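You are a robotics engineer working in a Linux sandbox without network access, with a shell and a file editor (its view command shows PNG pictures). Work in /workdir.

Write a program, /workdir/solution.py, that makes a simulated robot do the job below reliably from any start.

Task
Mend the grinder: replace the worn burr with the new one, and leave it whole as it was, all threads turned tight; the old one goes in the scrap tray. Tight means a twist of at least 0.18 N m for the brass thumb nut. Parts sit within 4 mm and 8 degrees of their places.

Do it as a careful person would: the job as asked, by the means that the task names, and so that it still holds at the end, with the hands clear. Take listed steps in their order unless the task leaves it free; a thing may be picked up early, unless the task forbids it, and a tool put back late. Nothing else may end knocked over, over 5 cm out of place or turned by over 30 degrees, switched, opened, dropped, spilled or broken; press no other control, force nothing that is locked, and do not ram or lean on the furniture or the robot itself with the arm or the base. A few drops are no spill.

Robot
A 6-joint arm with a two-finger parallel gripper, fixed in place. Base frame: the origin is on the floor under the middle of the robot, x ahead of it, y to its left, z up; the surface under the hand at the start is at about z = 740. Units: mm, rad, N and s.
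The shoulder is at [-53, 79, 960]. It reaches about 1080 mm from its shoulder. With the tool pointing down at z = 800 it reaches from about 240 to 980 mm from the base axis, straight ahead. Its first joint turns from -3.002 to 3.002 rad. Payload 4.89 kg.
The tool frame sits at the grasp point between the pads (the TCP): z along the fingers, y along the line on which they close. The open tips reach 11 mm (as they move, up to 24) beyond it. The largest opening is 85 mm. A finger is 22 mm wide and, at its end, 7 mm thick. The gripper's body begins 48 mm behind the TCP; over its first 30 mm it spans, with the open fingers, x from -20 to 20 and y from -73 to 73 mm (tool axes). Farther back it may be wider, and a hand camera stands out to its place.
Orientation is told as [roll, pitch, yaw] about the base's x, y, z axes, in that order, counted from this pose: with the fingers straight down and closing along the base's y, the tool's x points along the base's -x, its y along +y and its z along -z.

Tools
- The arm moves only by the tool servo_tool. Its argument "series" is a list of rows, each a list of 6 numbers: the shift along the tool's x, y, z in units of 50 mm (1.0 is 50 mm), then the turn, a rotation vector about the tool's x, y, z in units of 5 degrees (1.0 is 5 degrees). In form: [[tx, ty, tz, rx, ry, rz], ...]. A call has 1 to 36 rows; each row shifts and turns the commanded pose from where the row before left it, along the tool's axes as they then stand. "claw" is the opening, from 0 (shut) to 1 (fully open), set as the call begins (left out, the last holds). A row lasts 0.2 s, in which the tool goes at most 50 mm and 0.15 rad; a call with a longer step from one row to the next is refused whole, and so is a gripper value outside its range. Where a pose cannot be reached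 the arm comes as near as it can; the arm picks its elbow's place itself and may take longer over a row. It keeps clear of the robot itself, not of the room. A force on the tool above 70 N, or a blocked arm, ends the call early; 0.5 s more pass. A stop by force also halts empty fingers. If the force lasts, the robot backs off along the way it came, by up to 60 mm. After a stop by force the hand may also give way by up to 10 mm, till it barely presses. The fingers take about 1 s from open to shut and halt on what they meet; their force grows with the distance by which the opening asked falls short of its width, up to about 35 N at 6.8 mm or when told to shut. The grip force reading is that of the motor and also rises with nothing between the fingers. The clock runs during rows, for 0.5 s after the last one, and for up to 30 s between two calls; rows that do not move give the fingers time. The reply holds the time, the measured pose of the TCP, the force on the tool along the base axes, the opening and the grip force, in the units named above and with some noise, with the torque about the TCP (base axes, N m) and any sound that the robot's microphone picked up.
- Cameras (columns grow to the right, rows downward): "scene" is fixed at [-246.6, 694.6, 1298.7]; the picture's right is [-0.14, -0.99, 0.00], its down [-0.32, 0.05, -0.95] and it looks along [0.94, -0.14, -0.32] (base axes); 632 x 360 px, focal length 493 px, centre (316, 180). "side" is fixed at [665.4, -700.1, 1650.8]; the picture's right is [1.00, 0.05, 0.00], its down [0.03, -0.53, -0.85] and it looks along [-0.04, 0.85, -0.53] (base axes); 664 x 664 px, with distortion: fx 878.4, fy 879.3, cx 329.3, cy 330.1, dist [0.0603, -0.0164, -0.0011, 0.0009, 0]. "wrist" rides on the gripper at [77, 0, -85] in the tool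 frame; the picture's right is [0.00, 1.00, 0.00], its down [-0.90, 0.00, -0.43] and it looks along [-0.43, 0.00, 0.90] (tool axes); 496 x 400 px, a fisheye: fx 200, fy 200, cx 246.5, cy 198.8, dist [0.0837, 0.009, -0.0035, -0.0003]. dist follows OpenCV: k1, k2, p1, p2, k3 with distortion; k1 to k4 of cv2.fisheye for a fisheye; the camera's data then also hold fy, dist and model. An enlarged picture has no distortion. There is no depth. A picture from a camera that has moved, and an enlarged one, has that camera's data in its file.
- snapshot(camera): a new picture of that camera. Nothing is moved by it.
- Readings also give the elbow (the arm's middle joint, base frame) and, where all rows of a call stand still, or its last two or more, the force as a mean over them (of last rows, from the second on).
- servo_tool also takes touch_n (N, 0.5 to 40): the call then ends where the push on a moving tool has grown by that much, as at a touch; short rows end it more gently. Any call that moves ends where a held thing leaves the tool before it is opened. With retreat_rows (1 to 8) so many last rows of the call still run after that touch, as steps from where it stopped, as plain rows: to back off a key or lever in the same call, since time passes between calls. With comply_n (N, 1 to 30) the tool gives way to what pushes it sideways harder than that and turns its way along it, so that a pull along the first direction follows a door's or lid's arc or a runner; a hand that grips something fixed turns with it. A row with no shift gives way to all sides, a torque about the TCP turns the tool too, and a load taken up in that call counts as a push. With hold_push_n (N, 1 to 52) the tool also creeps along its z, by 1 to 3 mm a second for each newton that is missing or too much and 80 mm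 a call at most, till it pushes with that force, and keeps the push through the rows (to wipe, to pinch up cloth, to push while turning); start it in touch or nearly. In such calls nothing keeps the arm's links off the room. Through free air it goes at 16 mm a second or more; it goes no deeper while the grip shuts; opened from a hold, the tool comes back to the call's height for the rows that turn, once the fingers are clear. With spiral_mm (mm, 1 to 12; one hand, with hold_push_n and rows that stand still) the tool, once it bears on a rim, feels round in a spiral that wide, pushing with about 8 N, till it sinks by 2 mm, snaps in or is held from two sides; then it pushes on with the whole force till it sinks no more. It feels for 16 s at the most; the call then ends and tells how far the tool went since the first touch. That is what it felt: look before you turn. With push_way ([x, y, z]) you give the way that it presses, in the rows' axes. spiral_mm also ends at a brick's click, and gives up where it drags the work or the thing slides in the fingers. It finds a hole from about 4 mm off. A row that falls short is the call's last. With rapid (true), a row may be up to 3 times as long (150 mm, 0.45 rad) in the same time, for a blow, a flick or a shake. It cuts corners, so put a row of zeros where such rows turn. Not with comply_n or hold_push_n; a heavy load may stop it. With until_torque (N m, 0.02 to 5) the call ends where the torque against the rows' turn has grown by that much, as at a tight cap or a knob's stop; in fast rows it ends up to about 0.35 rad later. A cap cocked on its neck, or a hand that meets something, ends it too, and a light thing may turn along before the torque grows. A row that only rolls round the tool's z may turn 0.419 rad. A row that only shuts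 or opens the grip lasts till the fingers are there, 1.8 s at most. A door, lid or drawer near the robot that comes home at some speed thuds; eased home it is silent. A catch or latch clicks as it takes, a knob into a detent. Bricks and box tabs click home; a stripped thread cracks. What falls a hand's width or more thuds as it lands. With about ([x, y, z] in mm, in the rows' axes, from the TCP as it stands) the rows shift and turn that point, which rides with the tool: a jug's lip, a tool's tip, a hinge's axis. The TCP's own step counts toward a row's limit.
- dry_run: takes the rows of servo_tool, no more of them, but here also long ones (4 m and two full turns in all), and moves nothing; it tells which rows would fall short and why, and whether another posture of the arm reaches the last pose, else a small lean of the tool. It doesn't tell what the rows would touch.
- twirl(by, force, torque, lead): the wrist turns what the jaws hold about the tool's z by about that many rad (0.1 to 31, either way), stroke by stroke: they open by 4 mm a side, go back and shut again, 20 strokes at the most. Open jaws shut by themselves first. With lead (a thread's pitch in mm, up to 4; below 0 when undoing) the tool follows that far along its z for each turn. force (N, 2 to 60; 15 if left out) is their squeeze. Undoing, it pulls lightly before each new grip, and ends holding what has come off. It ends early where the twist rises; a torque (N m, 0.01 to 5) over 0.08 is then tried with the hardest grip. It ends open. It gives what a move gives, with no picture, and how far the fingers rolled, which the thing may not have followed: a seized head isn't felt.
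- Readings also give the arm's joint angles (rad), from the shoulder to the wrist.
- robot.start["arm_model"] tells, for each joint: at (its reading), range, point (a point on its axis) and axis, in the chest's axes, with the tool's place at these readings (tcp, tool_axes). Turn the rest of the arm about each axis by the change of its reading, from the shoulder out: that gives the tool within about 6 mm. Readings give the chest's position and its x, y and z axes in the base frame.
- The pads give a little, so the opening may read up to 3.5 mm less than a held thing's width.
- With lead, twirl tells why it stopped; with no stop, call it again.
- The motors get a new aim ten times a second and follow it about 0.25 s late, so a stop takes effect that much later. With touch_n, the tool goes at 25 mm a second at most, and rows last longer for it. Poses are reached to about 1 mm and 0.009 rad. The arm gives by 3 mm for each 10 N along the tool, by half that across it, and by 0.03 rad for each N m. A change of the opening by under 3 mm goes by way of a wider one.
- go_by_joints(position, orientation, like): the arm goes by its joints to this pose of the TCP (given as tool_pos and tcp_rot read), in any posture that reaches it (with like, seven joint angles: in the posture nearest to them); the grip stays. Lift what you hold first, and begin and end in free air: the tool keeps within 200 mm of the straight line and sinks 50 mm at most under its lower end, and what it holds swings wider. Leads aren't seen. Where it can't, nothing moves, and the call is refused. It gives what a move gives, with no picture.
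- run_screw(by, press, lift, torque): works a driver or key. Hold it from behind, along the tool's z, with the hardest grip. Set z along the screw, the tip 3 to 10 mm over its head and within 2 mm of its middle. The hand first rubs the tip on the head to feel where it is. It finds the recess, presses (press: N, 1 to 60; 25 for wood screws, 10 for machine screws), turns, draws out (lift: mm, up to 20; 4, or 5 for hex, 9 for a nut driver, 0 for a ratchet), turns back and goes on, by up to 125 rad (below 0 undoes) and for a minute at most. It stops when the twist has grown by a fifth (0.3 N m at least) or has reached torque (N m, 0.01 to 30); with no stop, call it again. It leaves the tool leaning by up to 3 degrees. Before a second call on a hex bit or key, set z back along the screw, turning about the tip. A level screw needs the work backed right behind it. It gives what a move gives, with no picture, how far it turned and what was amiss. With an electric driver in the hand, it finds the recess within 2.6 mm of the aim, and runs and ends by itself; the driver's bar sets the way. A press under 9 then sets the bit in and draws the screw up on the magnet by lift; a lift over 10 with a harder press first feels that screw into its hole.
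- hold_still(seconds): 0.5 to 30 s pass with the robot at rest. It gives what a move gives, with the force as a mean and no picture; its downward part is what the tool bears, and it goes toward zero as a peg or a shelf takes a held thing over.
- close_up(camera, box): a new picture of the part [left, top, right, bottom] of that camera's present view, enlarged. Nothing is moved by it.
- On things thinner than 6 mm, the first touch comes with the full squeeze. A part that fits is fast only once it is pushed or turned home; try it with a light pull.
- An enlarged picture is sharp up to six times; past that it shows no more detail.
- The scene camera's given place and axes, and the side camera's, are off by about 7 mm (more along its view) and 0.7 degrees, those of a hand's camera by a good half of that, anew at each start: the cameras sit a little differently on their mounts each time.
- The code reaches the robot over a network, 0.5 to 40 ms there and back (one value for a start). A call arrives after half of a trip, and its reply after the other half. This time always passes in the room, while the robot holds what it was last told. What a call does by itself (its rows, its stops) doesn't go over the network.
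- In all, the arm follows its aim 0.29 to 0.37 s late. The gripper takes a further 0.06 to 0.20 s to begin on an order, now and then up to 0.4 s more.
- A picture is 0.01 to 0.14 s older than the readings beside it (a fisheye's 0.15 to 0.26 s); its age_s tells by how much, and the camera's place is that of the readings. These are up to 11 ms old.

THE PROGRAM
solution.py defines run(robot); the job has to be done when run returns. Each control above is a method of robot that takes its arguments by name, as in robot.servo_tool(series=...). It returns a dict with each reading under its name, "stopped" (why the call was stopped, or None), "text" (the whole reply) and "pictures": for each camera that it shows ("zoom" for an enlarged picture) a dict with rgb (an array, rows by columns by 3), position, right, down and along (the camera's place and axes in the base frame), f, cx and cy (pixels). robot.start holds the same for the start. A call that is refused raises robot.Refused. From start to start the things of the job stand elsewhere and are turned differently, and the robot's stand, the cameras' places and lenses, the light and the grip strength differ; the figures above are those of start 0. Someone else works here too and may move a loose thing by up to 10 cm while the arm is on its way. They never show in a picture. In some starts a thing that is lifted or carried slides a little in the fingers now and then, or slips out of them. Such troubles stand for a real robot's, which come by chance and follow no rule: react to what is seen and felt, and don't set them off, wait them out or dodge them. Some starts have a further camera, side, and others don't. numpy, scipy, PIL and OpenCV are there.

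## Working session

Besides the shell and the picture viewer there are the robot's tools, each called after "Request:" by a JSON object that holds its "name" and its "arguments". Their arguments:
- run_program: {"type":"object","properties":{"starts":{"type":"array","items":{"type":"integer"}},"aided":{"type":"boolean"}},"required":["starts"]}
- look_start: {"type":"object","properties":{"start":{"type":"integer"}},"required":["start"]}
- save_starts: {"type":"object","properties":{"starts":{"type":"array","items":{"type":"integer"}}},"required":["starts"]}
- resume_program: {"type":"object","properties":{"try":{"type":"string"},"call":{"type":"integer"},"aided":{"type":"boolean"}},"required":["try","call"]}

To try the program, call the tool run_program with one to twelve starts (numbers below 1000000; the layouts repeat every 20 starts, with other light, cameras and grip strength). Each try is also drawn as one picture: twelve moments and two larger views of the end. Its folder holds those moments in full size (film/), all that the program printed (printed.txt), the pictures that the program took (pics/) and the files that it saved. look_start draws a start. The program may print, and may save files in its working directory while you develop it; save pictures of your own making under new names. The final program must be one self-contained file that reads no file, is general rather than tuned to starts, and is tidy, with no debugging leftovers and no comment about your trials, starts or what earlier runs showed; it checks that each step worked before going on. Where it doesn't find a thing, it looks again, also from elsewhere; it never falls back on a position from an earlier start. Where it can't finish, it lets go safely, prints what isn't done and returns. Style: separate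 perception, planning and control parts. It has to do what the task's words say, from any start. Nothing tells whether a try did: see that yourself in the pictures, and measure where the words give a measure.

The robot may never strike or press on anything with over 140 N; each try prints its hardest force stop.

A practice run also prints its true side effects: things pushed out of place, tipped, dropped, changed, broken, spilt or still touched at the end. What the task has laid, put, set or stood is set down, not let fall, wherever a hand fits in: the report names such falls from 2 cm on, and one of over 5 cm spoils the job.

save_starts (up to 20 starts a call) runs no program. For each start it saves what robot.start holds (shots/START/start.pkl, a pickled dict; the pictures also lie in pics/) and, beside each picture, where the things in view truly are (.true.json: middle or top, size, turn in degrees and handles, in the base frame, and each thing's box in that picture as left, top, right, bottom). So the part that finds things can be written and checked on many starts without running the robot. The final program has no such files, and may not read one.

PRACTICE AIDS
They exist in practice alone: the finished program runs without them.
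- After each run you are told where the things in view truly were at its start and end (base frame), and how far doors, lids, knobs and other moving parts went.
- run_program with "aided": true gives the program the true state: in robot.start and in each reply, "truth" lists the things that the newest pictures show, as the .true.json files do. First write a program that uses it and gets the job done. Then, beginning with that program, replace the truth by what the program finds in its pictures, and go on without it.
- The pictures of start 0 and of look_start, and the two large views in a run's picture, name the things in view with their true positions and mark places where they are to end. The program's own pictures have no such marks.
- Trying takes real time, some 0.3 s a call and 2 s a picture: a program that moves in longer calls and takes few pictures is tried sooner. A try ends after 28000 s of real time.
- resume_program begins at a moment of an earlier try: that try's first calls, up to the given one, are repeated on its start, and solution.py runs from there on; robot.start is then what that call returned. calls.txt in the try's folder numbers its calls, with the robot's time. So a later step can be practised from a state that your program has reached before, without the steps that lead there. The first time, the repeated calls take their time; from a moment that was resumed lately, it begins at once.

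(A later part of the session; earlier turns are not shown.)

```bash
cd /workdir && cat src/d_models.py src/e_detect.py
```

```text
# =============================================================================
# What the things look like. Each has its origin under its middle, and z up.
# =============================================================================

TABLE_HEIGHT = 740.0
THREAD_PITCH = 1.25
TIGHT_TORQUE = 0.18


def rectangle(x0, x1, y0, y1, z):
    return [(x0, y0, z), (x1, y0, z), (x1, y1, z), (x0, y1, z), (x0, y0, z)]


@dataclass(frozen=True)
class Hold:
    """A place by which a part can be gripped."""
    height: float           # over the part's foot
    width: float            # between the pads
    opening: float          # of the fingers, to pass it
    leeway: float = 0.0     # how much higher or lower it may be
    offset: float = 0.0     # from the part's axis
    endwise: bool = False   # whether the pads press along that axis


@dataclass(eq=False)
class Part:
    name: str
    shape: Shape
    seat: float             # its foot over the table, when fitted
    entry: float            # how far above the seat it first meets the grinder
    proof: float            # the share of its edges that must show, for it to count as seen
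    top_hold: Hold          # where the fingertips are when it is gripped from above
    holds: tuple            # where the pads can grip it in other attitudes
    rests: tuple            # the tilts, in degrees, at which it can lie still
    play: float = 0.8       # how far off the shaft it may seem when fitted
    facets: int = 24        # the number of directions from which it can be gripped from above
    period: float = 0.0     # the turn after which it sits the same; 0 if any turn will do
    keyed: bool = False     # whether its turn can be seen
    even: bool = False      # whether it is the same upside down
    warm: bool = None       # brown or brass (True) or steel (False), where that tells it apart

    @property
    def radius(self):
        return self.shape.corners[:, 0].max()

    @property
    def height(self):
        return self.shape.corners[:, 1].max()

    @property
    def size(self):
        """How far it extends from its middle."""
        return np.hypot(self.radius, self.height / 2)

    @property
    def lean(self):
        """How far it may lean when it is let go, and still come to stand."""
        return 0.55 * np.arctan2(self.shape.corners[1, 0], self.height / 2)

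    def middle(self, pose):
        return pose.apply(UP * self.height / 2)

    def extent(self, pose):
        """The heights of its lowest and its highest point."""
        r, z = self.shape.corners.T
        along, across = pose.p[2] + z * np.cos(pose.tilt), r * np.sin(pose.tilt)
        return (along - across).min(), (along + across).max()

    def resting(self, R, spot):
        """Its pose when turned by R, with its middle over the spot and its lowest point on that level."""
        pose = Pose(spot - R @ UP * self.height / 2, R)
        return pose.shifted(UP * (spot[2] - self.extent(pose)[0]))

    def nearest_rest(self, pose):
        return min(np.radians(self.rests), key=lambda tilt: abs(tilt - pose.tilt))

    def settled(self, pose, level):
        """The pose that it is likely to take when let go over that level."""
        tilt = self.nearest_rest(pose)
        axis = heading(bearing(pose.axis)) * np.sin(tilt) + UP * np.cos(tilt)
        return self.resting(swing(pose.axis, axis) @ pose.R, at_height(self.middle(pose), level))

    def solid(self, pose):
        return Turned(pose, self.shape.profile)


BURR_SHAPE = Shape([(4.5, 0), (18, 0), (18, 6), (16.4, 14), (12, 24), (4.5, 24), (4.5, 0)],
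                   rims=[0, 1, 4, 5], soft=[2, 3], spacing=1.2)
BURR = dict(shape=BURR_SHAPE, seat=115, entry=46, proof=0.55, rests=(0, 114, 180), top_hold=Hold(2, 35, 47),
            holds=(Hold(4.5, 35.5, 42, 2), Hold(12, 24, 31, endwise=True)))
WORN_BURR = Part('worn burr', warm=True, **BURR)
NEW_BURR = Part('new burr', warm=False, **BURR)
AUGER = Part(
    'auger',
    Shape([(4.4, 0), (11, 0), (11, 12), (4.4, 12), (4.4, 0)], rims=[0, 1, 2, 3],
          lobes={0: 0.25, 1: 0.6, 2: 0.6, 3: 0.25}, spacing=1.0),
    seat=139, entry=22, proof=0.55, rests=(0, 90), facets=6, period=np.pi / 3, keyed=True, even=True, warm=False,
    top_hold=Hold(2, 21.4, 38), holds=(Hold(6, 22, 28, 4), Hold(6, 12, 18, endwise=True)))
NUT = Part(
    'thumb nut',
    Shape([(4.5, 0), (8, 0), (8, 4), (13.9, 4.1), (13.9, 14.8), (4.6, 15), (4.5, 0)],
          rims=[0, 1, 3, 4, 5], spacing=1.2),
    seat=151, entry=10, proof=0.55, rests=(0, 90, 180), play=0.0, warm=True,
    top_hold=Hold(4, 27, 42), holds=(Hold(9.5, 27.5, 34, 3.5), Hold(7.5, 15, 21, endwise=True)))
CARRIER = Part(
    'ring carrier',
    Shape([(16.5, 0), (36, 0), (36, 7), (45, 7), (45, 12), (28, 12), (28, 23), (22, 23), (22, 33.5),
           (20.5, 35), (16.5, 35), (16.5, 0)], rims=[4, 5, 6, 10], soft=[1, 3, 8, 9],
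          lines=[rectangle(35, 50, -5, 5, 13), rectangle(-50, -35, -5, 5, 13)], spacing=2.0),
    seat=117, entry=49, proof=0.4, rests=(0, 136, 180), play=2.3, period=np.pi, keyed=True,
    top_hold=Hold(25, 44, 62), holds=(Hold(30, 44, 54, 2), Hold(3, 72, 84, 1)))
HOPPER = Part(
    'hopper',
    Shape([(22.3, 0), (26, 0), (26, 15), (50, 60), (50, 85), (47, 85), (47, 61), (20.7, 12.5),
           (22.3, 12), (22.3, 0)], rims=[0, 4, 5, 7], soft=[1, 3]),
    seat=140, entry=26, proof=0.4, rests=(0, 68, 180), play=2.6, period=2 * np.pi,
    top_hold=Hold(67, 4, 26, offset=48.2),
    holds=(Hold(74, 4, 26, offset=48.2), Hold(74, 4, 26, offset=-48.2), Hold(8, 52, 66, 2)))
LID = Part(
    'lid',
    Shape([(0, 0), (46, 0), (46, 7), (50.8, 7.7), (50.8, 9.9), (11, 11.5), (11.5, 26.5), (10, 28), (0, 28)],
          rims=[5], soft=[1, 3, 4, 6, 7]),
    seat=218, entry=7, proof=0.5, rests=(0, 156), play=3.3, period=2 * np.pi,
    top_hold=Hold(13, 23, 45), holds=(Hold(21, 23, 40, 3),))

COVERS = [LID, HOPPER, CARRIER, NUT, AUGER]

# The grinder's origin is under its shaft; its slots lie along x and its front looks along -y.
BODY_TOP = rectangle(-54, 54, -54, 54, 106)
GRINDER_BODY = Shape(lines=[BODY_TOP, [(-56.5, -60, 8), (-56.5, -116, 8), (56.5, -116, 8), (56.5, -60, 8)]])
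GRINDER_TOP = Shape(
    [(0, 106), (46.8, 106), (46.8, 123), (38, 123), (38, 110), (20.8, 110), (20.8, 115), (4, 115), (4, 160),
     (3.1, 161), (0, 161)], rims=[2, 3, 6, 9], spacing=2.0,
    lines=[BODY_TOP] + [[(38 * a, 7.4 * b, 123), (46 * a, 8.6 * b, 123)] for a in (-1, 1) for b in (-1, 1)])
TRAY = Shape(lines=[[(-55, 49.5 * side, 27), (55, 49.5 * side, 27)] for side in (-1, 1)]
             + [[(64.5 * side, -40, 27), (64.5 * side, 40, 27)] for side in (-1, 1)])
TRAY_FLOOR = 4.0
CARD = Shape(lines=[[(-210, 0, 1), (210, 0, 1), (210, 152, 266), (-210, 152, 266), (-210, 0, 1)]], spacing=8.0)


def grinder_solids(pose):
    return [Block(pose, (-55, -55, 0), (55, 55, 108)), Block(pose, (-57, -116, 0), (57, 57, 10)),
            Block(pose, (-16, -90, 30), (16, -55, 85)), Turned(pose, GRINDER_TOP.profile)]


def tray_solids(pose):
    return [Block(pose, (-65, -50, 0), (65, 50, TRAY_FLOOR))] \
        + [Block(pose, (-65, 46 * side, 0), (65, 50 * side, 28)) for side in (-1, 1)] \
        + [Block(pose, (61 * side, -50, 0), (65 * side, 50, 28)) for side in (-1, 1)]


def card_solids(pose):
    return [Block(pose @ Pose(R=turn(EX * np.arctan2(266, 152))), (-210, 0, -165), (210, 308, 0))]


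FULL_OPENING = 85.0
TOOL_DOWN = np.diag([-1.0, 1.0, -1.0])
CAMERA_PLACE = np.array([77.0, 0, -85])
CAMERA_BLOCK = (38, -20, -130), (100, 20, -82)


def tip_reach(width):
    """How far the fingertips stand beyond the TCP."""
    return np.sqrt(57.15 ** 2 - (width / 2 - 5.3) ** 2) - 32.85


def hand_blocks(tool, width):
    """The four pieces of the two fingertips, then the rest of the hand but for its camera."""
    y, z = width / 2, tip_reach(width)
    finger = [((-11, y, z - 12), (11, y + 7, z)), ((-11, y, z - 41), (11, y + 13, z - 12)),
              ((-14, y, z - 55), (14, y + 32, z - 41)), ((-20, 0, -100), (20, min(75, y + 55), min(z - 55, -40)))]
    return [Block(tool, np.multiply(low, (1, side, 1)), np.multiply(high, (1, side, 1)))
            for low, high in finger for side in (-1, 1)] \
        + [Block(tool, (-36, -36, -280), (36, 36, -100)), Block(tool, (-54, -17, -125), (-31, 17, -83))]


class Scene:
    """What is believed of the table and the things on it."""

    def __init__(self):
        self.level = TABLE_HEIGHT
        self.table = self.grinder = self.tray = self.card = self.missing = None
        self.poses = {}
        self.turns = {}

    def seat(self, part):
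        return self.grinder @ Pose.level(UP * part.seat, self.turns.get(part, 0.0))

    def move_grinder(self, pose):
        """Takes the grinder to be at this pose, with all that sits on it."""
        for part, old in self.poses.items():
            if self.on_axis(part, old):
                self.poses[part] = pose @ self.grinder.inverse() @ old
        self.grinder = pose

    def solids(self, but=None):
        fixed = [(self.grinder, grinder_solids), (self.tray, tray_solids), (self.card, card_solids)]
        return [solid for pose, build in fixed if pose for solid in build(pose)] \
            + [part.solid(pose) for part, pose in self.poses.items() if part not in (but, self.missing)]

    def distance(self, points, but=None):
        """From each point to the nearest thing that stands on the table."""
        nearest = np.full(points.shape[:-1], 1e3)
        for solid in self.solids(but):
            nearest = np.minimum(nearest, solid.distance(points))
        return nearest

    def room(self, points, but=None):
        """From each point to the table or the nearest thing on it."""
        return np.minimum(self.distance(points, but), points[..., 2] - self.level)

    def neighbours(self, part, pose):
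        """The parts that lie beside this one, but not in the tray; the topmost first."""
        near = [other for other, at in self.poses.items()
                if other is not part and self.on_table(other, at) == self.on_table(part, pose)
                and apart(at.p, pose.p) < other.radius + part.radius + 60 and not self.in_tray(at.p)]
        return sorted(near, key=lambda other: -other.extent(self.poses[other])[1])

    def screens(self):
        """What hides parts that lie behind it."""
        return [Block(self.grinder, (-52, -52, 0), (52, 52, 102))] if self.grinder else []

    @property
    def berth(self):
        """The further room that the hand keeps from everything, since a missing part may lie on it."""
        return 2 * self.missing.radius if self.missing else 0.0

    def on_axis(self, part, pose):
        return apart(part.middle(pose), self.grinder.p) < 8 and pose.p[2] > self.level + 100

    def seated(self, part, pose):
        return (self.on_axis(part, pose) and abs(pose.p[2] - self.level - part.seat) < 2.5
                and pose.tilt < np.radians(4))

    def corrected(self, part, pose):
        """The pose, rid of the errors that the part's seat or the table rules out."""
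        if self.seated(part, pose):
            return Pose.level(at_height(pose.p, self.level + part.seat), pose.yaw)
        if pose.tilt < 0.09 and abs(pose.p[2] - self.level) < 2.5:
            return Pose.level(at_height(part.middle(pose), self.level), pose.yaw)
        return pose.shifted(UP * max(0, self.level - part.extent(pose)[0]))

    def twisted(self, part, pose):
        return part.keyed and abs(wrap(pose.yaw - self.seat(part).yaw, part.period)) > np.radians(6)

    def on_table(self, part, pose):
        return part.extent(pose)[0] < self.level + 15

    def in_tray(self, point):
        return self.tray is not None and (np.abs(self.tray.local(point))[:2] < (58, 43)).all()

    def floor(self, point):
        """The height of the table, or of the tray's floor, under a point."""
        return self.level + TRAY_FLOOR * self.in_tray(point)


# =============================================================================
# Perception: finding the things
# =============================================================================

ON_LEVEL = freedom([3 * EX, 3 * EY])
SLIDING = freedom([3 * EX, 3 * EY], [0.05 * UP])


def square(reach, step):
    return grid(span(reach, step), span(reach, step), [0])


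def ground_points(view, pixels, z):
    """Where the rays through these pixels meet the level z, and whether they do so nearby."""
    xy = (np.asarray(pixels, float) - view.middle) / view.focal
    if view.fisheye:
        a = np.linspace(0, 1.5, 60)
        bent = a * np.polyval([*view.lens[::-1], 1], a * a)
        xy = unit(xy) * np.tan(np.interp(np.linalg.norm(xy, axis=1), bent, a))[:, None]
    rays = unit(np.c_[xy, np.ones(len(xy))]) @ view.camera.R.T
    lengths = (z - view.camera.p[2]) / np.minimum(rays[:, 2], -1e-3)
    return view.camera.p + rays * lengths[:, None], lengths < 2000


def spot_red_body(views, level):
    """Rough places of red things of about the grinder's size, the likeliest first."""
    places = []
    for view in views:
        red, green, blue = cv2.GaussianBlur(view.rgb, (0, 0), 1).astype(float).transpose(2, 0, 1)
        mask = (red > 1.8 * green) & (red > 1.8 * blue) & (green < 1.45 * blue + 4) & (red > 40)
        mask = cv2.morphologyEx(mask.astype(np.uint8), cv2.MORPH_CLOSE, np.ones((7, 7), np.uint8))
        _, _, stats, centres = cv2.connectedComponentsWithStats(mask)
        points, near = ground_points(view, centres, level + 60)
        for point, area in zip(points[1:][near[1:]], stats[1:, cv2.CC_STAT_AREA][near[1:]]):
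            size = area / view.scale(point) ** 2
            if 2000 < size < 30000 and 250 < apart(point, 0) < 1100:
                places.append((size, at_height(point, level)))
    return [place for _, place in sorted(places, key=lambda entry: -entry[0])]


def find_fixture(shape, views, around, shifts, step, yaws):
    """The pose and support of a thing that stands level, at one of these shifts and turns."""
    best = None
    for _, pose in scan(shape, [Pose.level(around, yaw) for yaw in yaws], views, shifts, step)[:3]:
        pose = refine(shape, pose, views, SLIDING * 3, 1.5 * step)
        found = support(shape, pose, views), pose
        best = found if best is None or found[0] > best[0] else best
    return best


def calibrate(views, lid, mount):
    """The wrist camera's true mount and the lid's pose, from views of the lid from all sides."""
    misfits = []
    for view in views:
        pose = scan(LID.shape, [lid], [view], square(16, 2), 2)[0][1]
        pose = refine(LID.shape, pose, [view], freedom(4 * np.eye(3)), 4.0)
        misfits.append(match_edges(LID.shape, pose, [view], 0.6))

    def place(x):
        trial = mount @ Pose(3 * x[:3], turn(0.006 * x[3:6]))
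        for view in views:
            view.camera = view.tool @ trial
        return trial, lid.shifted(x[6:] * [20, 20, 1])

    def misfit(x, softness):
        pose = place(x)[1]
        return np.concatenate([each(pose) for each in misfits]) / softness

    x = np.zeros(9)
    for softness in (30, 8, 2):
        x = solve(lambda trial: misfit(trial, softness), x)
    for reach in (1.0, 0.5):
        misfits = [match_edges(LID.shape, place(x)[1], views, reach)]
        x = solve(lambda trial: misfit(trial, 1), x)
    return place(x)


class TableMap:
    """Where the table shows bare, on a grid round the grinder."""

    STEP = 5.0

    def __init__(self, views, middle):
        self.origin = middle - 800 * FLAT
        cells = np.arange(0, 1600, self.STEP)
        self.points = (self.origin + grid(cells, cells, [0])).reshape(len(cells), len(cells), 3)
        near = apart(self.points, middle) < 250
        self.bare = np.zeros(near.shape, bool)
        colours = []
        for view in views:
            uv = view.project(self.points)
            calm = (view.tensor(1.0)[0][..., 0] < 0.02 ** 2) & (view.rgb.max(2) > 60)
            patches = view.sample(ndimage.label(ndimage.binary_opening(calm))[0], uv) * view.shows(uv)
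            seen = patches == np.bincount(patches[near & (patches > 0)], minlength=2).argmax()
            self.bare |= seen & (patches > 0)
            colours.append(view.sample(view.rgb, uv[seen & near]))
        self.warmth = warmth(np.vstack(colours))
        whole = np.zeros(near.shape, np.uint8)
        cv2.fillConvexPoly(whole, cv2.convexHull(np.argwhere(self.bare)[:, ::-1].astype(np.int32)), 1)
        self._to_edge = ndimage.distance_transform_edt(whole) * self.STEP
        self._to_clutter = ndimage.distance_transform_edt(self.bare) * self.STEP

    def _look_up(self, image, points):
        at = np.clip(np.rint((points - self.origin)[..., :2] / self.STEP), 0, len(image) - 1).astype(int)
        return image[at[..., 0], at[..., 1]]

    def to_edge(self, points):
        return self._look_up(self._to_edge, points)

    def to_clutter(self, points):
        return self._look_up(self._to_clutter, points)

    def cells(self, every):
        points = self.points[::every, ::every].reshape(-1, 3)
        return points[self.to_edge(points) > 0]


def warmth(colours):
    """How much redder than blue these colours are."""
    colours = colours.astype(float) + 5
    return float(np.median(np.log(colours[:, 0] / colours[:, 2])))


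def find_on_table(shape, views, scene, every, yaws, proof):
    """The pose of a fixture anywhere on the table, or None."""
    cells = scene.table.cells(every)
    cells = cells[(apart(cells, scene.grinder.p) > 110) & (scene.table.to_clutter(cells) < 20)]
    quality, pose = find_fixture(shape, views, scene.grinder.p, (cells - scene.grinder.p) * FLAT,
                                 every * TableMap.STEP, scene.grinder.yaw + np.radians(yaws))
    return pose if quality > proof else None


def cover(view, solids, margin):
    """The pixels on which these solids show."""
    mask = np.zeros(view.size[::-1], np.uint8)
    for solid in solids:
        points = solid.points(20)
        points = points[view.camera.local(points)[:, 2] > 20]
        if len(points) > 2:
            outline = np.clip(view.project(points), -8000, 8000).astype(np.int32)
            cv2.fillConvexPoly(mask, cv2.convexHull(outline), 1)
    return ndimage.distance_transform_edt(mask == 0) < margin if mask.any() else mask > 0


def strange_spots(view, scene, part):
    """Places on the table where the view shows a thing that is not accounted for, the most like the part first."""
    free = ~cover(view, [*scene.solids(but=part), *view.screens], 6)
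    weighted = np.dstack([np.log(view.rgb + 20.0), np.ones(free.shape)]) * free[..., None]
    fine, coarse = [blurred[..., :3] / (blurred[..., 3:] + 1e-6)
                    for blurred in (cv2.GaussianBlur(weighted, (0, 0), blur) for blur in (1.2, 4))]
    busy = free & (np.abs(fine - coarse).max(2) > 0.03)
    points, near = ground_points(view, np.argwhere(busy)[:, ::-1], scene.level)
    busy[busy] = near & (scene.table.to_edge(points) > 15)
    busy = ndimage.binary_fill_holes(ndimage.binary_closing(busy, iterations=4))
    labels, count = ndimage.label(ndimage.binary_opening(busy, np.ones((7, 7))))
    spots = []
    for label in range(1, count + 1):
        points = ground_points(view, np.argwhere(labels == label)[:, ::-1], scene.level + part.height / 2)[0]
        (x, y), sides, _ = cv2.minAreaRect(points[:, :2].astype(np.float32))
        spots.append((np.abs(np.log(np.divide(sides, 2 * part.radius + 6))).max(), np.array([x, y, scene.level])))
    return [spot for misfit, spot in sorted(spots, key=lambda entry: entry[0]) if misfit < 1]


def or_better(part, pose, views, leeway):
    """The support and the pose as it is, or fitted with more leeway if that is clearly better."""
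    freer = refine(part.shape, pose, views, leeway, 3.0)
    plain, better = support(part.shape, pose, views), support(part.shape, freer, views)
    differs = angle(freer.axis, pose.axis) > np.radians(2) or np.linalg.norm(freer.p - pose.p) > 1.5
    return (better, freer) if differs and better > plain + 0.06 else (plain, pose)


def right_colour(part, pose, views, scene):
    if part.warm is None:
        return True
    patch = pose.apply(UP * part.height * 0.7 + square(0.5 * part.radius, 1.0))
    colours = np.vstack([view.sample(view.rgb, view.project(patch)) for view in views])
    return (warmth(colours) - scene.table.warmth > 0.22) == part.warm


def find_part(part, guess, views, scene):
    """The support and pose of a part that lies about as guessed."""
    step = 1.0 if part.radius < 30 else 2.0
    pose = scan(part.shape, [guess], views, square(12, step), step)[0][1]
    turns = [0.1 * UP] * bool(part.keyed or np.sin(pose.tilt) > 0.2)
    pose = refine(part.shape, pose, views, freedom([3 * EX, 3 * EY], turns), 1.5 * step)
    if not right_colour(part, pose, views, scene):
        return 0.0, None
    turns = [0.05 * pose.R[:, 0], 0.05 * pose.R[:, 1]] + [0.1 * pose.axis] * part.keyed
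    return or_better(part, pose, views, freedom(3 * np.eye(3), turns))


def find_anyhow(part, views, scene, middle, reach):
    """The support and pose of a part that lies in any attitude, within reach of the middle along each axis."""
    step = max(2.0, part.radius / 11)
    poses = [Pose(middle - axis * part.height / 2, swing(UP, axis))
             for axis in sphere(200) if axis[2] > 0 or not part.even]
    ranked, guesses = sweep(part.shape, poses, views, middle, reach, step, partial(scene.room, but=part)), []
    for pose in ranked:
        if len(guesses) < 8 and all(np.linalg.norm(pose.p - other.p) > 4 * step or angle(pose.axis, other.axis) > 0.35
                                    for other in guesses):
            guesses += [pose] if part.even else [pose, min(ranked, key=lambda other: other.axis @ pose.axis)]
    fits = [fit_freely(part, pose, views, 1.5 * step) for pose in guesses]
    fits = [(support(part.shape, pose, views), pose) for pose in fits
            if scene.room(part.solid(pose).points(5), part).min() > -2 - step and right_colour(part, pose, views, scene)]
    return max(fits, key=lambda fit: fit[0], default=(0.0, None))


def fit_freely(part, pose, views, reach):
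    """Fits a part that may be shifted, tipped and turned."""
    tips = [0.2 * pose.R[:, 0], 0.2 * pose.R[:, 1]]
    pose = refine(part.shape, pose, views, freedom(3 * np.eye(3), tips), reach)
    if part.keyed:
        spins = [pose @ Pose.level((0, 0, 0), spin) for spin in np.arange(0, part.period, 0.13)]
        pose = scan(part.shape, spins, views, np.zeros((1, 3)), reach / 3)[0][1]
    return refine(part.shape, pose, views, freedom(3 * np.eye(3), tips + [0.1 * pose.axis] * part.keyed), reach / 2)


def find_in_hand(part, pose, view):
    """The support and pose of a held part, which may have slid or tipped between the pads."""
    x, y, z = view.tool.R.T
    slides = grid(span(5, 1), [0], np.arange(-4.0, 13)) @ view.tool.R.T
    spins = span(0.15, 0.05) if part.keyed else [0]
    pose = scan(part.shape, [pose @ Pose.level((0, 0, 0), a) for a in spins], [view], slides, 1.0)[0][1]
    shifts, spin = [2 * x, y, 2 * z], [0.05 * pose.axis] * part.keyed
    pose = refine(part.shape, pose, [view], freedom(shifts, spin), 1.5)
    return or_better(part, pose, [view], freedom(shifts, spin + [0.1 * x, 0.1 * y]))
```

```bash
cd /workdir && cat src/f_planning.py
```

```text
# =============================================================================
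# Planning
# =============================================================================

TIP_MARGIN, HAND_MARGIN, TRAVEL_MARGIN = 0.5, 6.0, 12.0
LINK_RADIUS = 50.0
ELBOW_CORNER = (20, -70)  # behind and to the right of this, the elbow meets the robot's own body
PITCHES = np.radians(np.arange(-55, 60, 5))


def reaching(point, yaw=0.0, lean=0.0):
    """Tool axes with the fingers down, leaning away from the base; yaw 0 has the camera nearest it."""
    return turn(UP * bearing(point)) @ turn(-EY * lean) @ turn(UP * yaw) @ TOOL_DOWN


@lru_cache(maxsize=None)
def hand_points(width):
    """Points of the hand in the tool's frame, and the room that each needs."""
    blocks = hand_blocks(Pose(), width) + [Block(Pose(), *CAMERA_BLOCK)]
    tips = np.vstack([block.points(4) for block in blocks[:2]] + [block.points(8) for block in blocks[2:4]])
    rest = np.vstack([block.points(20) for block in blocks[4:]])
    return np.vstack([tips, rest]), np.r_[np.full(len(tips), TIP_MARGIN), np.full(len(rest), HAND_MARGIN)]


def arch(heights):
    """The lowest curve with no dips that passes over these heights."""
    heights = np.array(heights, float)
    for start in range(len(heights) - 2):
        slopes = (heights[start + 1:] - heights[start]) / np.arange(1, len(heights) - start)
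        heights[start + 1] = heights[start] + slopes.max()
    return heights


@dataclass
class Grip:
    """How a part sits in the hand."""
    part: Part
    hold: Hold
    pose: Pose              # of the part, in the tool's frame
    drawback: float = 0.0   # how much less safe it is than a deep grip in the middle of the pads

    @property
    def widths(self):
        return self.hold.width, self.hold.opening

    def tool(self, pose):
        """Where the tool is when the part is at that pose."""
        return pose @ self.pose.inverse()


def grip_by(part, hold, spin, lean=0.0, slide=0.0, aside=0.0, depth=0.0):
    """The grip that leans about the line of closing, with the hold that far aside and behind the fingertips."""
    R = turn(spin * (EX if hold.endwise else UP)) @ turn(EY * lean) @ TOOL_DOWN
    ahead = depth - 7 * hold.endwise - tip_reach(hold.width)
    tool = Pose(UP * (hold.height + slide) + R @ (aside, -hold.offset, ahead), R)
    return Grip(part, hold, tool.inverse(), depth and 14 / depth + 0.03 * aside ** 2 + 0.3 * abs(slide))


def top_grips(part):
    return [grip_by(part, part.top_hold, spin) for spin in circle(part.facets)]


@lru_cache(maxsize=None)
def approaches(part, hold, lean):
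    """The (slide, aside, depth) by which a leaning hand gets at a hold without meeting the rest of the part."""
    coming = np.vstack([hand_points(hold.opening)[0] - UP * back for back in (0, 10, 25)])

    def clear(way):
        solid = part.solid(grip_by(part, hold, np.pi / 2, lean, *way).pose)
        return solid.distance(hand_points(hold.width)[0]).min() > -1.5 and solid.distance(coming).min() > 1
    return list(filter(clear, product({-hold.leeway, 0, hold.leeway}, span(8, 4), (2.5, 5, 8))))


def other_grips(scene, part, pose):
    """For each direction from which the part can be gripped as it lies, the grip that suits its surroundings."""
    for hold, lean in product(part.holds, circle(36)):
        tips = np.vstack([block.points(4) for block in hand_blocks(Pose(), hold.opening)[:2]])
        for spin in (-np.pi / 2, np.pi / 2) if hold.endwise else bearing(UP @ pose.R) + circle(24):
            if grip_by(part, hold, spin, lean).tool(pose).axis[2] < -0.45 and approaches(part, hold, lean):
                grips = [grip_by(part, hold, spin, lean, *way) for way in approaches(part, hold, lean)]
                room = scene.room(np.array([grip.tool(pose).apply(tips) for grip in grips]), part).min(1)
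                under = np.maximum([-grip.pose.local(tips)[:, 2].min() for grip in grips], 0)
                costs = np.array([grip.drawback for grip in grips]) + 0.3 * under + tightness(room - TIP_MARGIN)
                yield grips[costs.argmin()]


def tightness(spare):
    return np.where(spare < 0, np.inf, 8 / (1 + np.abs(spare)))


def seat_goals(scene, grip):
    """The goals (see Planner.delivery) that fit a part to the grinder, turned as it was."""
    turns = circle(round(2 * np.pi / grip.part.period) if grip.part.period else 24)
    yield 0.0, (scene.seat(grip.part) @ Pose.level((0, 0, 0), a) for a in turns)


def rest_goals(spots, tilt, grip):
    """The goals that leave a part on one of the spots at that tilt, and not with its top away from the robot."""
    part, level, options = grip.part, np.sin(tilt) < 0.1, []
    for pitch in PITCHES:
        R = turn(EY * pitch) @ TOOL_DOWN @ grip.pose.R
        off = abs(angle(R[:, 2], UP) - tilt)
        if off < (part.lean if level else np.radians(12)):
            options.append((20 * pitch ** 2 + 200 * off ** 2, pitch, R))
    for strain, pitch, R in sorted(options, key=lambda option: option[0])[:5]:
        for spot, gap in product(spots, (0, 4, 8, 12) if abs(pitch) > 0.2 else (0,)):
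            group = (part.resting(turn(UP * way) @ R, spot + UP * gap) for way in circle(12))
            yield strain, (goal for goal in group if level or goal.axis @ unit(spot * FLAT) < 0.2)


def tray_goals(scene, tilt, grip):
    """The goals that leave a part in the tray, in its middle or nearer the robot."""
    toward = unit(scene.tray.local(UP * scene.level)) * (34, 22, 0)
    return rest_goals([scene.tray.apply(share * toward + UP * TRAY_FLOOR) for share in (0, 0.6, 1)], tilt, grip)


class Kinematics:
    """The arm's joints, from the robot's own model of them."""

    def __init__(self, start):
        model = start['arm_model']
        chest = Pose(start['chest position'], np.transpose(start['chest axes']))
        self.real = np.linalg.norm(model['axis'], axis=1) > 0.5
        self.points = chest.apply(model['point'])[self.real]
        self.axes = (model['axis'] @ chest.R.T)[self.real]
        self.home = np.array(model['at'])[self.real]
        self.low, self.high = np.array(model['range'])[self.real].T
        self.tool = chest @ Pose(model['tcp'], np.transpose(model['tool_axes']))

    def chain(self, angles):
        """A point and the axis of each joint, and the tool's pose."""
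        moved, points, axes = Pose(), [], []
        for point, axis, change in zip(self.points, self.axes, angles - self.home):
            points.append(moved.apply(point))
            axes.append(moved.R @ axis)
            moved = moved @ Pose().turned(turn(axis * change), point)
        return np.array(points), np.array(axes), moved @ self.tool

    def angles(self, goal, near):
        """The joint angles of a tool pose in the posture near those given; None if out of range."""
        angles = near.copy()
        for _ in range(25):
            points, axes, tool = self.chain(angles)
            error = np.r_[(goal.p - tool.p) / 500, turn_between(tool.R, goal.R)]
            if np.abs(error).max() < 1e-3:
                angles[-1] = wrap(angles[-1])
                in_range = ((angles > self.low + 0.2) & (angles < self.high - 0.2)).all()
                return angles if in_range and (points[2, :2] > ELBOW_CORNER).any() else None
            slopes = np.c_[np.cross(axes, tool.p - points) / 500, axes]
            step = np.linalg.solve(slopes @ slopes.T + 1e-4 * np.eye(6), slopes @ error)
            angles += step / max(1, 2 * np.abs(step).max())
        return None

    def links(self, angles):
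        """Points along the middle of the arm, from the elbow to the wrist."""
        points, axes, _ = self.chain(angles)
        corners = [*points[2:5], points[4] + axes[4] * ((points[5] - points[4]) @ axes[4])]
        return np.vstack([np.linspace(a, b, 8) for a, b in zip(corners, corners[1:])])


class Planner:
    """Chooses grips, places, viewpoints and routes that are in reach and clear of the scene."""

    def __init__(self, scene, kinematics):
        self.scene, self.kinematics = scene, kinematics

    def posture(self, tool):
        near = self.kinematics.home.copy()
        near[0] += wrap(bearing(tool.p) - bearing(self.kinematics.tool.p))
        return self.kinematics.angles(tool, near)

    def within_reach(self, tool):
        """The tool pose, moved away from the robot if the elbow needs that."""
        options = (tool.shifted(unit(tool.p * FLAT) * out) for out in range(0, 300, 20))
        return next((option for option in options if self.posture(option) is not None), tool)

    def cost(self, tool, widths, but=None, rise=0.0, give=0.0):
        """How crowded and twisted a tool pose is, as are the ways up and back from it; infinite if impossible.

        give is how much higher the tool may stop, where it goes down by touch.
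        """
        scene = self.scene
        points, margins = map(np.concatenate, zip(*map(hand_points, widths)))
        points, margins = tool.apply(points) + UP * give, margins + scene.berth
        spare, over_table = 20.0, (points[:, 2] - margins).min() - scene.level
        for away in (0, rise / 2 * UP, -rise / 4 * tool.axis) if rise else (0,):
            spare = min(spare, (scene.distance(points + away, but) - margins).min()) if over_table > 0 else -1
            if spare < 0:
                return np.inf
        angles = self.posture(tool)
        if angles is None or (rise and self.kinematics.angles(tool.shifted(UP * rise), angles) is None):
            return np.inf
        spare = min(spare, scene.room(self.kinematics.links(angles), but).min() - LINK_RADIUS - HAND_MARGIN)
        return 20 - spare + tightness(min(spare, over_table)) + 3 * abs(angles[-1]) + 20 * angle(tool.axis, -UP) ** 2

    def delivery(self, grip, goals):
        """The tool pose that puts a held part at a goal, or None.

        goals(grip) gives groups of equally good poses of the part, each with its strain, the least first.
        """
        for _, group in goals(grip):
            tools = [grip.tool(goal) for goal in group]
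            costs = [self.cost(tool, grip.widths, grip.part, 60, 2) for tool in tools]
            if np.isfinite(min(costs)):
                return tools[np.argmin(costs)]
        return None

    def pickup(self, part, grips, choices):
        """The best grip for the first of these goals that the part can be brought to: (tool, hold, goals) or None."""
        pose = self.scene.poses[part]
        if self.scene.on_axis(part, pose) and pose.tilt < 0.12:
            pose = Pose.level(pose.p, pose.yaw)
        options = [(self.cost(grip.tool(pose), grip.widths, part, 60) + grip.drawback, grip) for grip in grips]
        for goals in choices:
            totals = [(cost + next(goals(grip), [np.inf])[0], grip) for cost, grip in options if np.isfinite(cost)]
            for total, grip in sorted(totals, key=lambda option: option[0])[:30]:
                if np.isfinite(total) and self.delivery(grip, goals):
                    return grip.tool(pose), grip.hold, goals
        return None

    def free_spots(self, part, near):
        """A few well separated places on the bare table with room round them, the nearest first."""
        scene = self.scene
        cells = scene.table.cells(4)
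        room = np.min([self.scene.distance(cells + UP * z, part) for z in (5, 45)], axis=0)
        if part is not NEW_BURR and NEW_BURR in scene.poses:
            room = np.minimum(room, apart(cells, scene.poses[NEW_BURR].p) - 60)
        cells = cells[(room > part.radius + 65) & (scene.table.to_clutter(cells) > part.radius + 20)
                      & (scene.table.to_edge(cells) > part.radius + 100) & (np.abs(apart(cells, 0) - 640) < 220)]
        spots = []
        for cell in cells[np.argsort(apart(cells, near))]:
            if len(spots) < 4 and all(apart(cell, spot) > 120 for spot in spots):
                spots.append(at_height(cell, scene.level))
        return spots

    def vantage(self, point, distance, slant, asides=(0,), yaws=(0, -0.8, 0.8, -1.6, 1.6)):
        """Tool poses, shifted aside from one another, whose camera sees the point from about that far.

        The line of sight leans by slant from the tool's z toward the fingers.
        """
        sight = np.array([-np.sin(slant), 0, np.cos(slant)])
        for farther, lean, yaw in product((0, 30, 80, 150, 230), (0, 0.2, 0.4, 0.6), yaws):
            R, target = reaching(point, yaw, lean), CAMERA_PLACE + (distance + farther) * sight
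            tools = [Pose(point - R @ (target + EY * aside), R) for aside in asides]
            if all(self.sees(tool, point) and self.cost(tool, (FULL_OPENING,)) < 16 + 20 * lean ** 2 for tool in tools):
                return tools
        raise Setback('there is no place to look from')

    def sees(self, tool, point):
        return not any(block.crossed(point, tool.apply(CAMERA_PLACE)) for block in self.scene.screens())

    def route(self, start, goal, outline):
        """Poses that take the outline (points in the tool's frame) in a low arch from over start to over goal."""
        options = []
        for bulge in (0, 60, 120, 200):
            poses = self._over(self._between(start, goal, bulge), outline)
            options.append((sum(self.posture(pose) is None for pose in poses[1:-1:2]), poses))
            if options[-1][0] == 0:
                break
        return min(options, key=lambda option: option[0])[1]

    def _between(self, start, goal, bulge):
        """Poses from start to goal that bulge away from the robot, and turn the way the wrist can."""
        ends = self.posture(start), self.posture(goal)
        count = 2 + int(max(apart(start.p, goal.p) / 10, np.linalg.norm(turn_between(start.R, goal.R)) / 0.1))
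        poses = [start.toward(goal, share) for share in np.linspace(0, 1, count)]
        if ends[0] is not None and ends[1] is not None and abs(ends[0][-1] - ends[1][-1]) > 1.5:
            shares = np.linspace(0, 1, max(count, 30))
            poses = [Pose(start.toward(goal, share).p, self.kinematics.chain(angles)[2].R)
                     for share, angles in zip(shares, np.linspace(*ends, len(shares)))]
            poses[0], poses[-1] = start, goal
        bulges = min(bulge, apart(start.p, goal.p) / 2) * np.sin(np.linspace(0, np.pi, len(poses)))
        return [pose.shifted(unit(pose.p * FLAT) * out) for pose, out in zip(poses, bulges)]

    def _over(self, poses, outline):
        """The poses, raised until the outline and the wrist are clear of everything."""
        scene = self.scene
        swept = np.array([pose.apply(outline) for pose in poses])
        wrists = np.array([self._wrist(pose) for pose in poses])
        headroom = 60 if apart(poses[0].p, poses[-1].p) > 80 else TRAVEL_MARGIN
        lifts = np.maximum(scene.level + max(headroom, scene.berth) - swept[..., 2].min(1), 0)
        while True:
            lifts = arch(lifts)
            rise = lifts[:, None, None] * UP
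            room = np.minimum(scene.distance(swept + rise).min(1), scene.distance(wrists + rise).min(1) - LINK_RADIUS)
            short = TRAVEL_MARGIN + scene.berth - room
            if short.max() <= 0:
                return [pose.shifted(UP * lift) for pose, lift in zip(poses, lifts)]
            lifts += np.maximum(short, 3) * (short > 0)

    def _wrist(self, tool):
        angles = self.posture(tool)
        return np.tile(tool.apply(UP * -250), (16, 1)) if angles is None else self.kinematics.links(angles)[8:]
```

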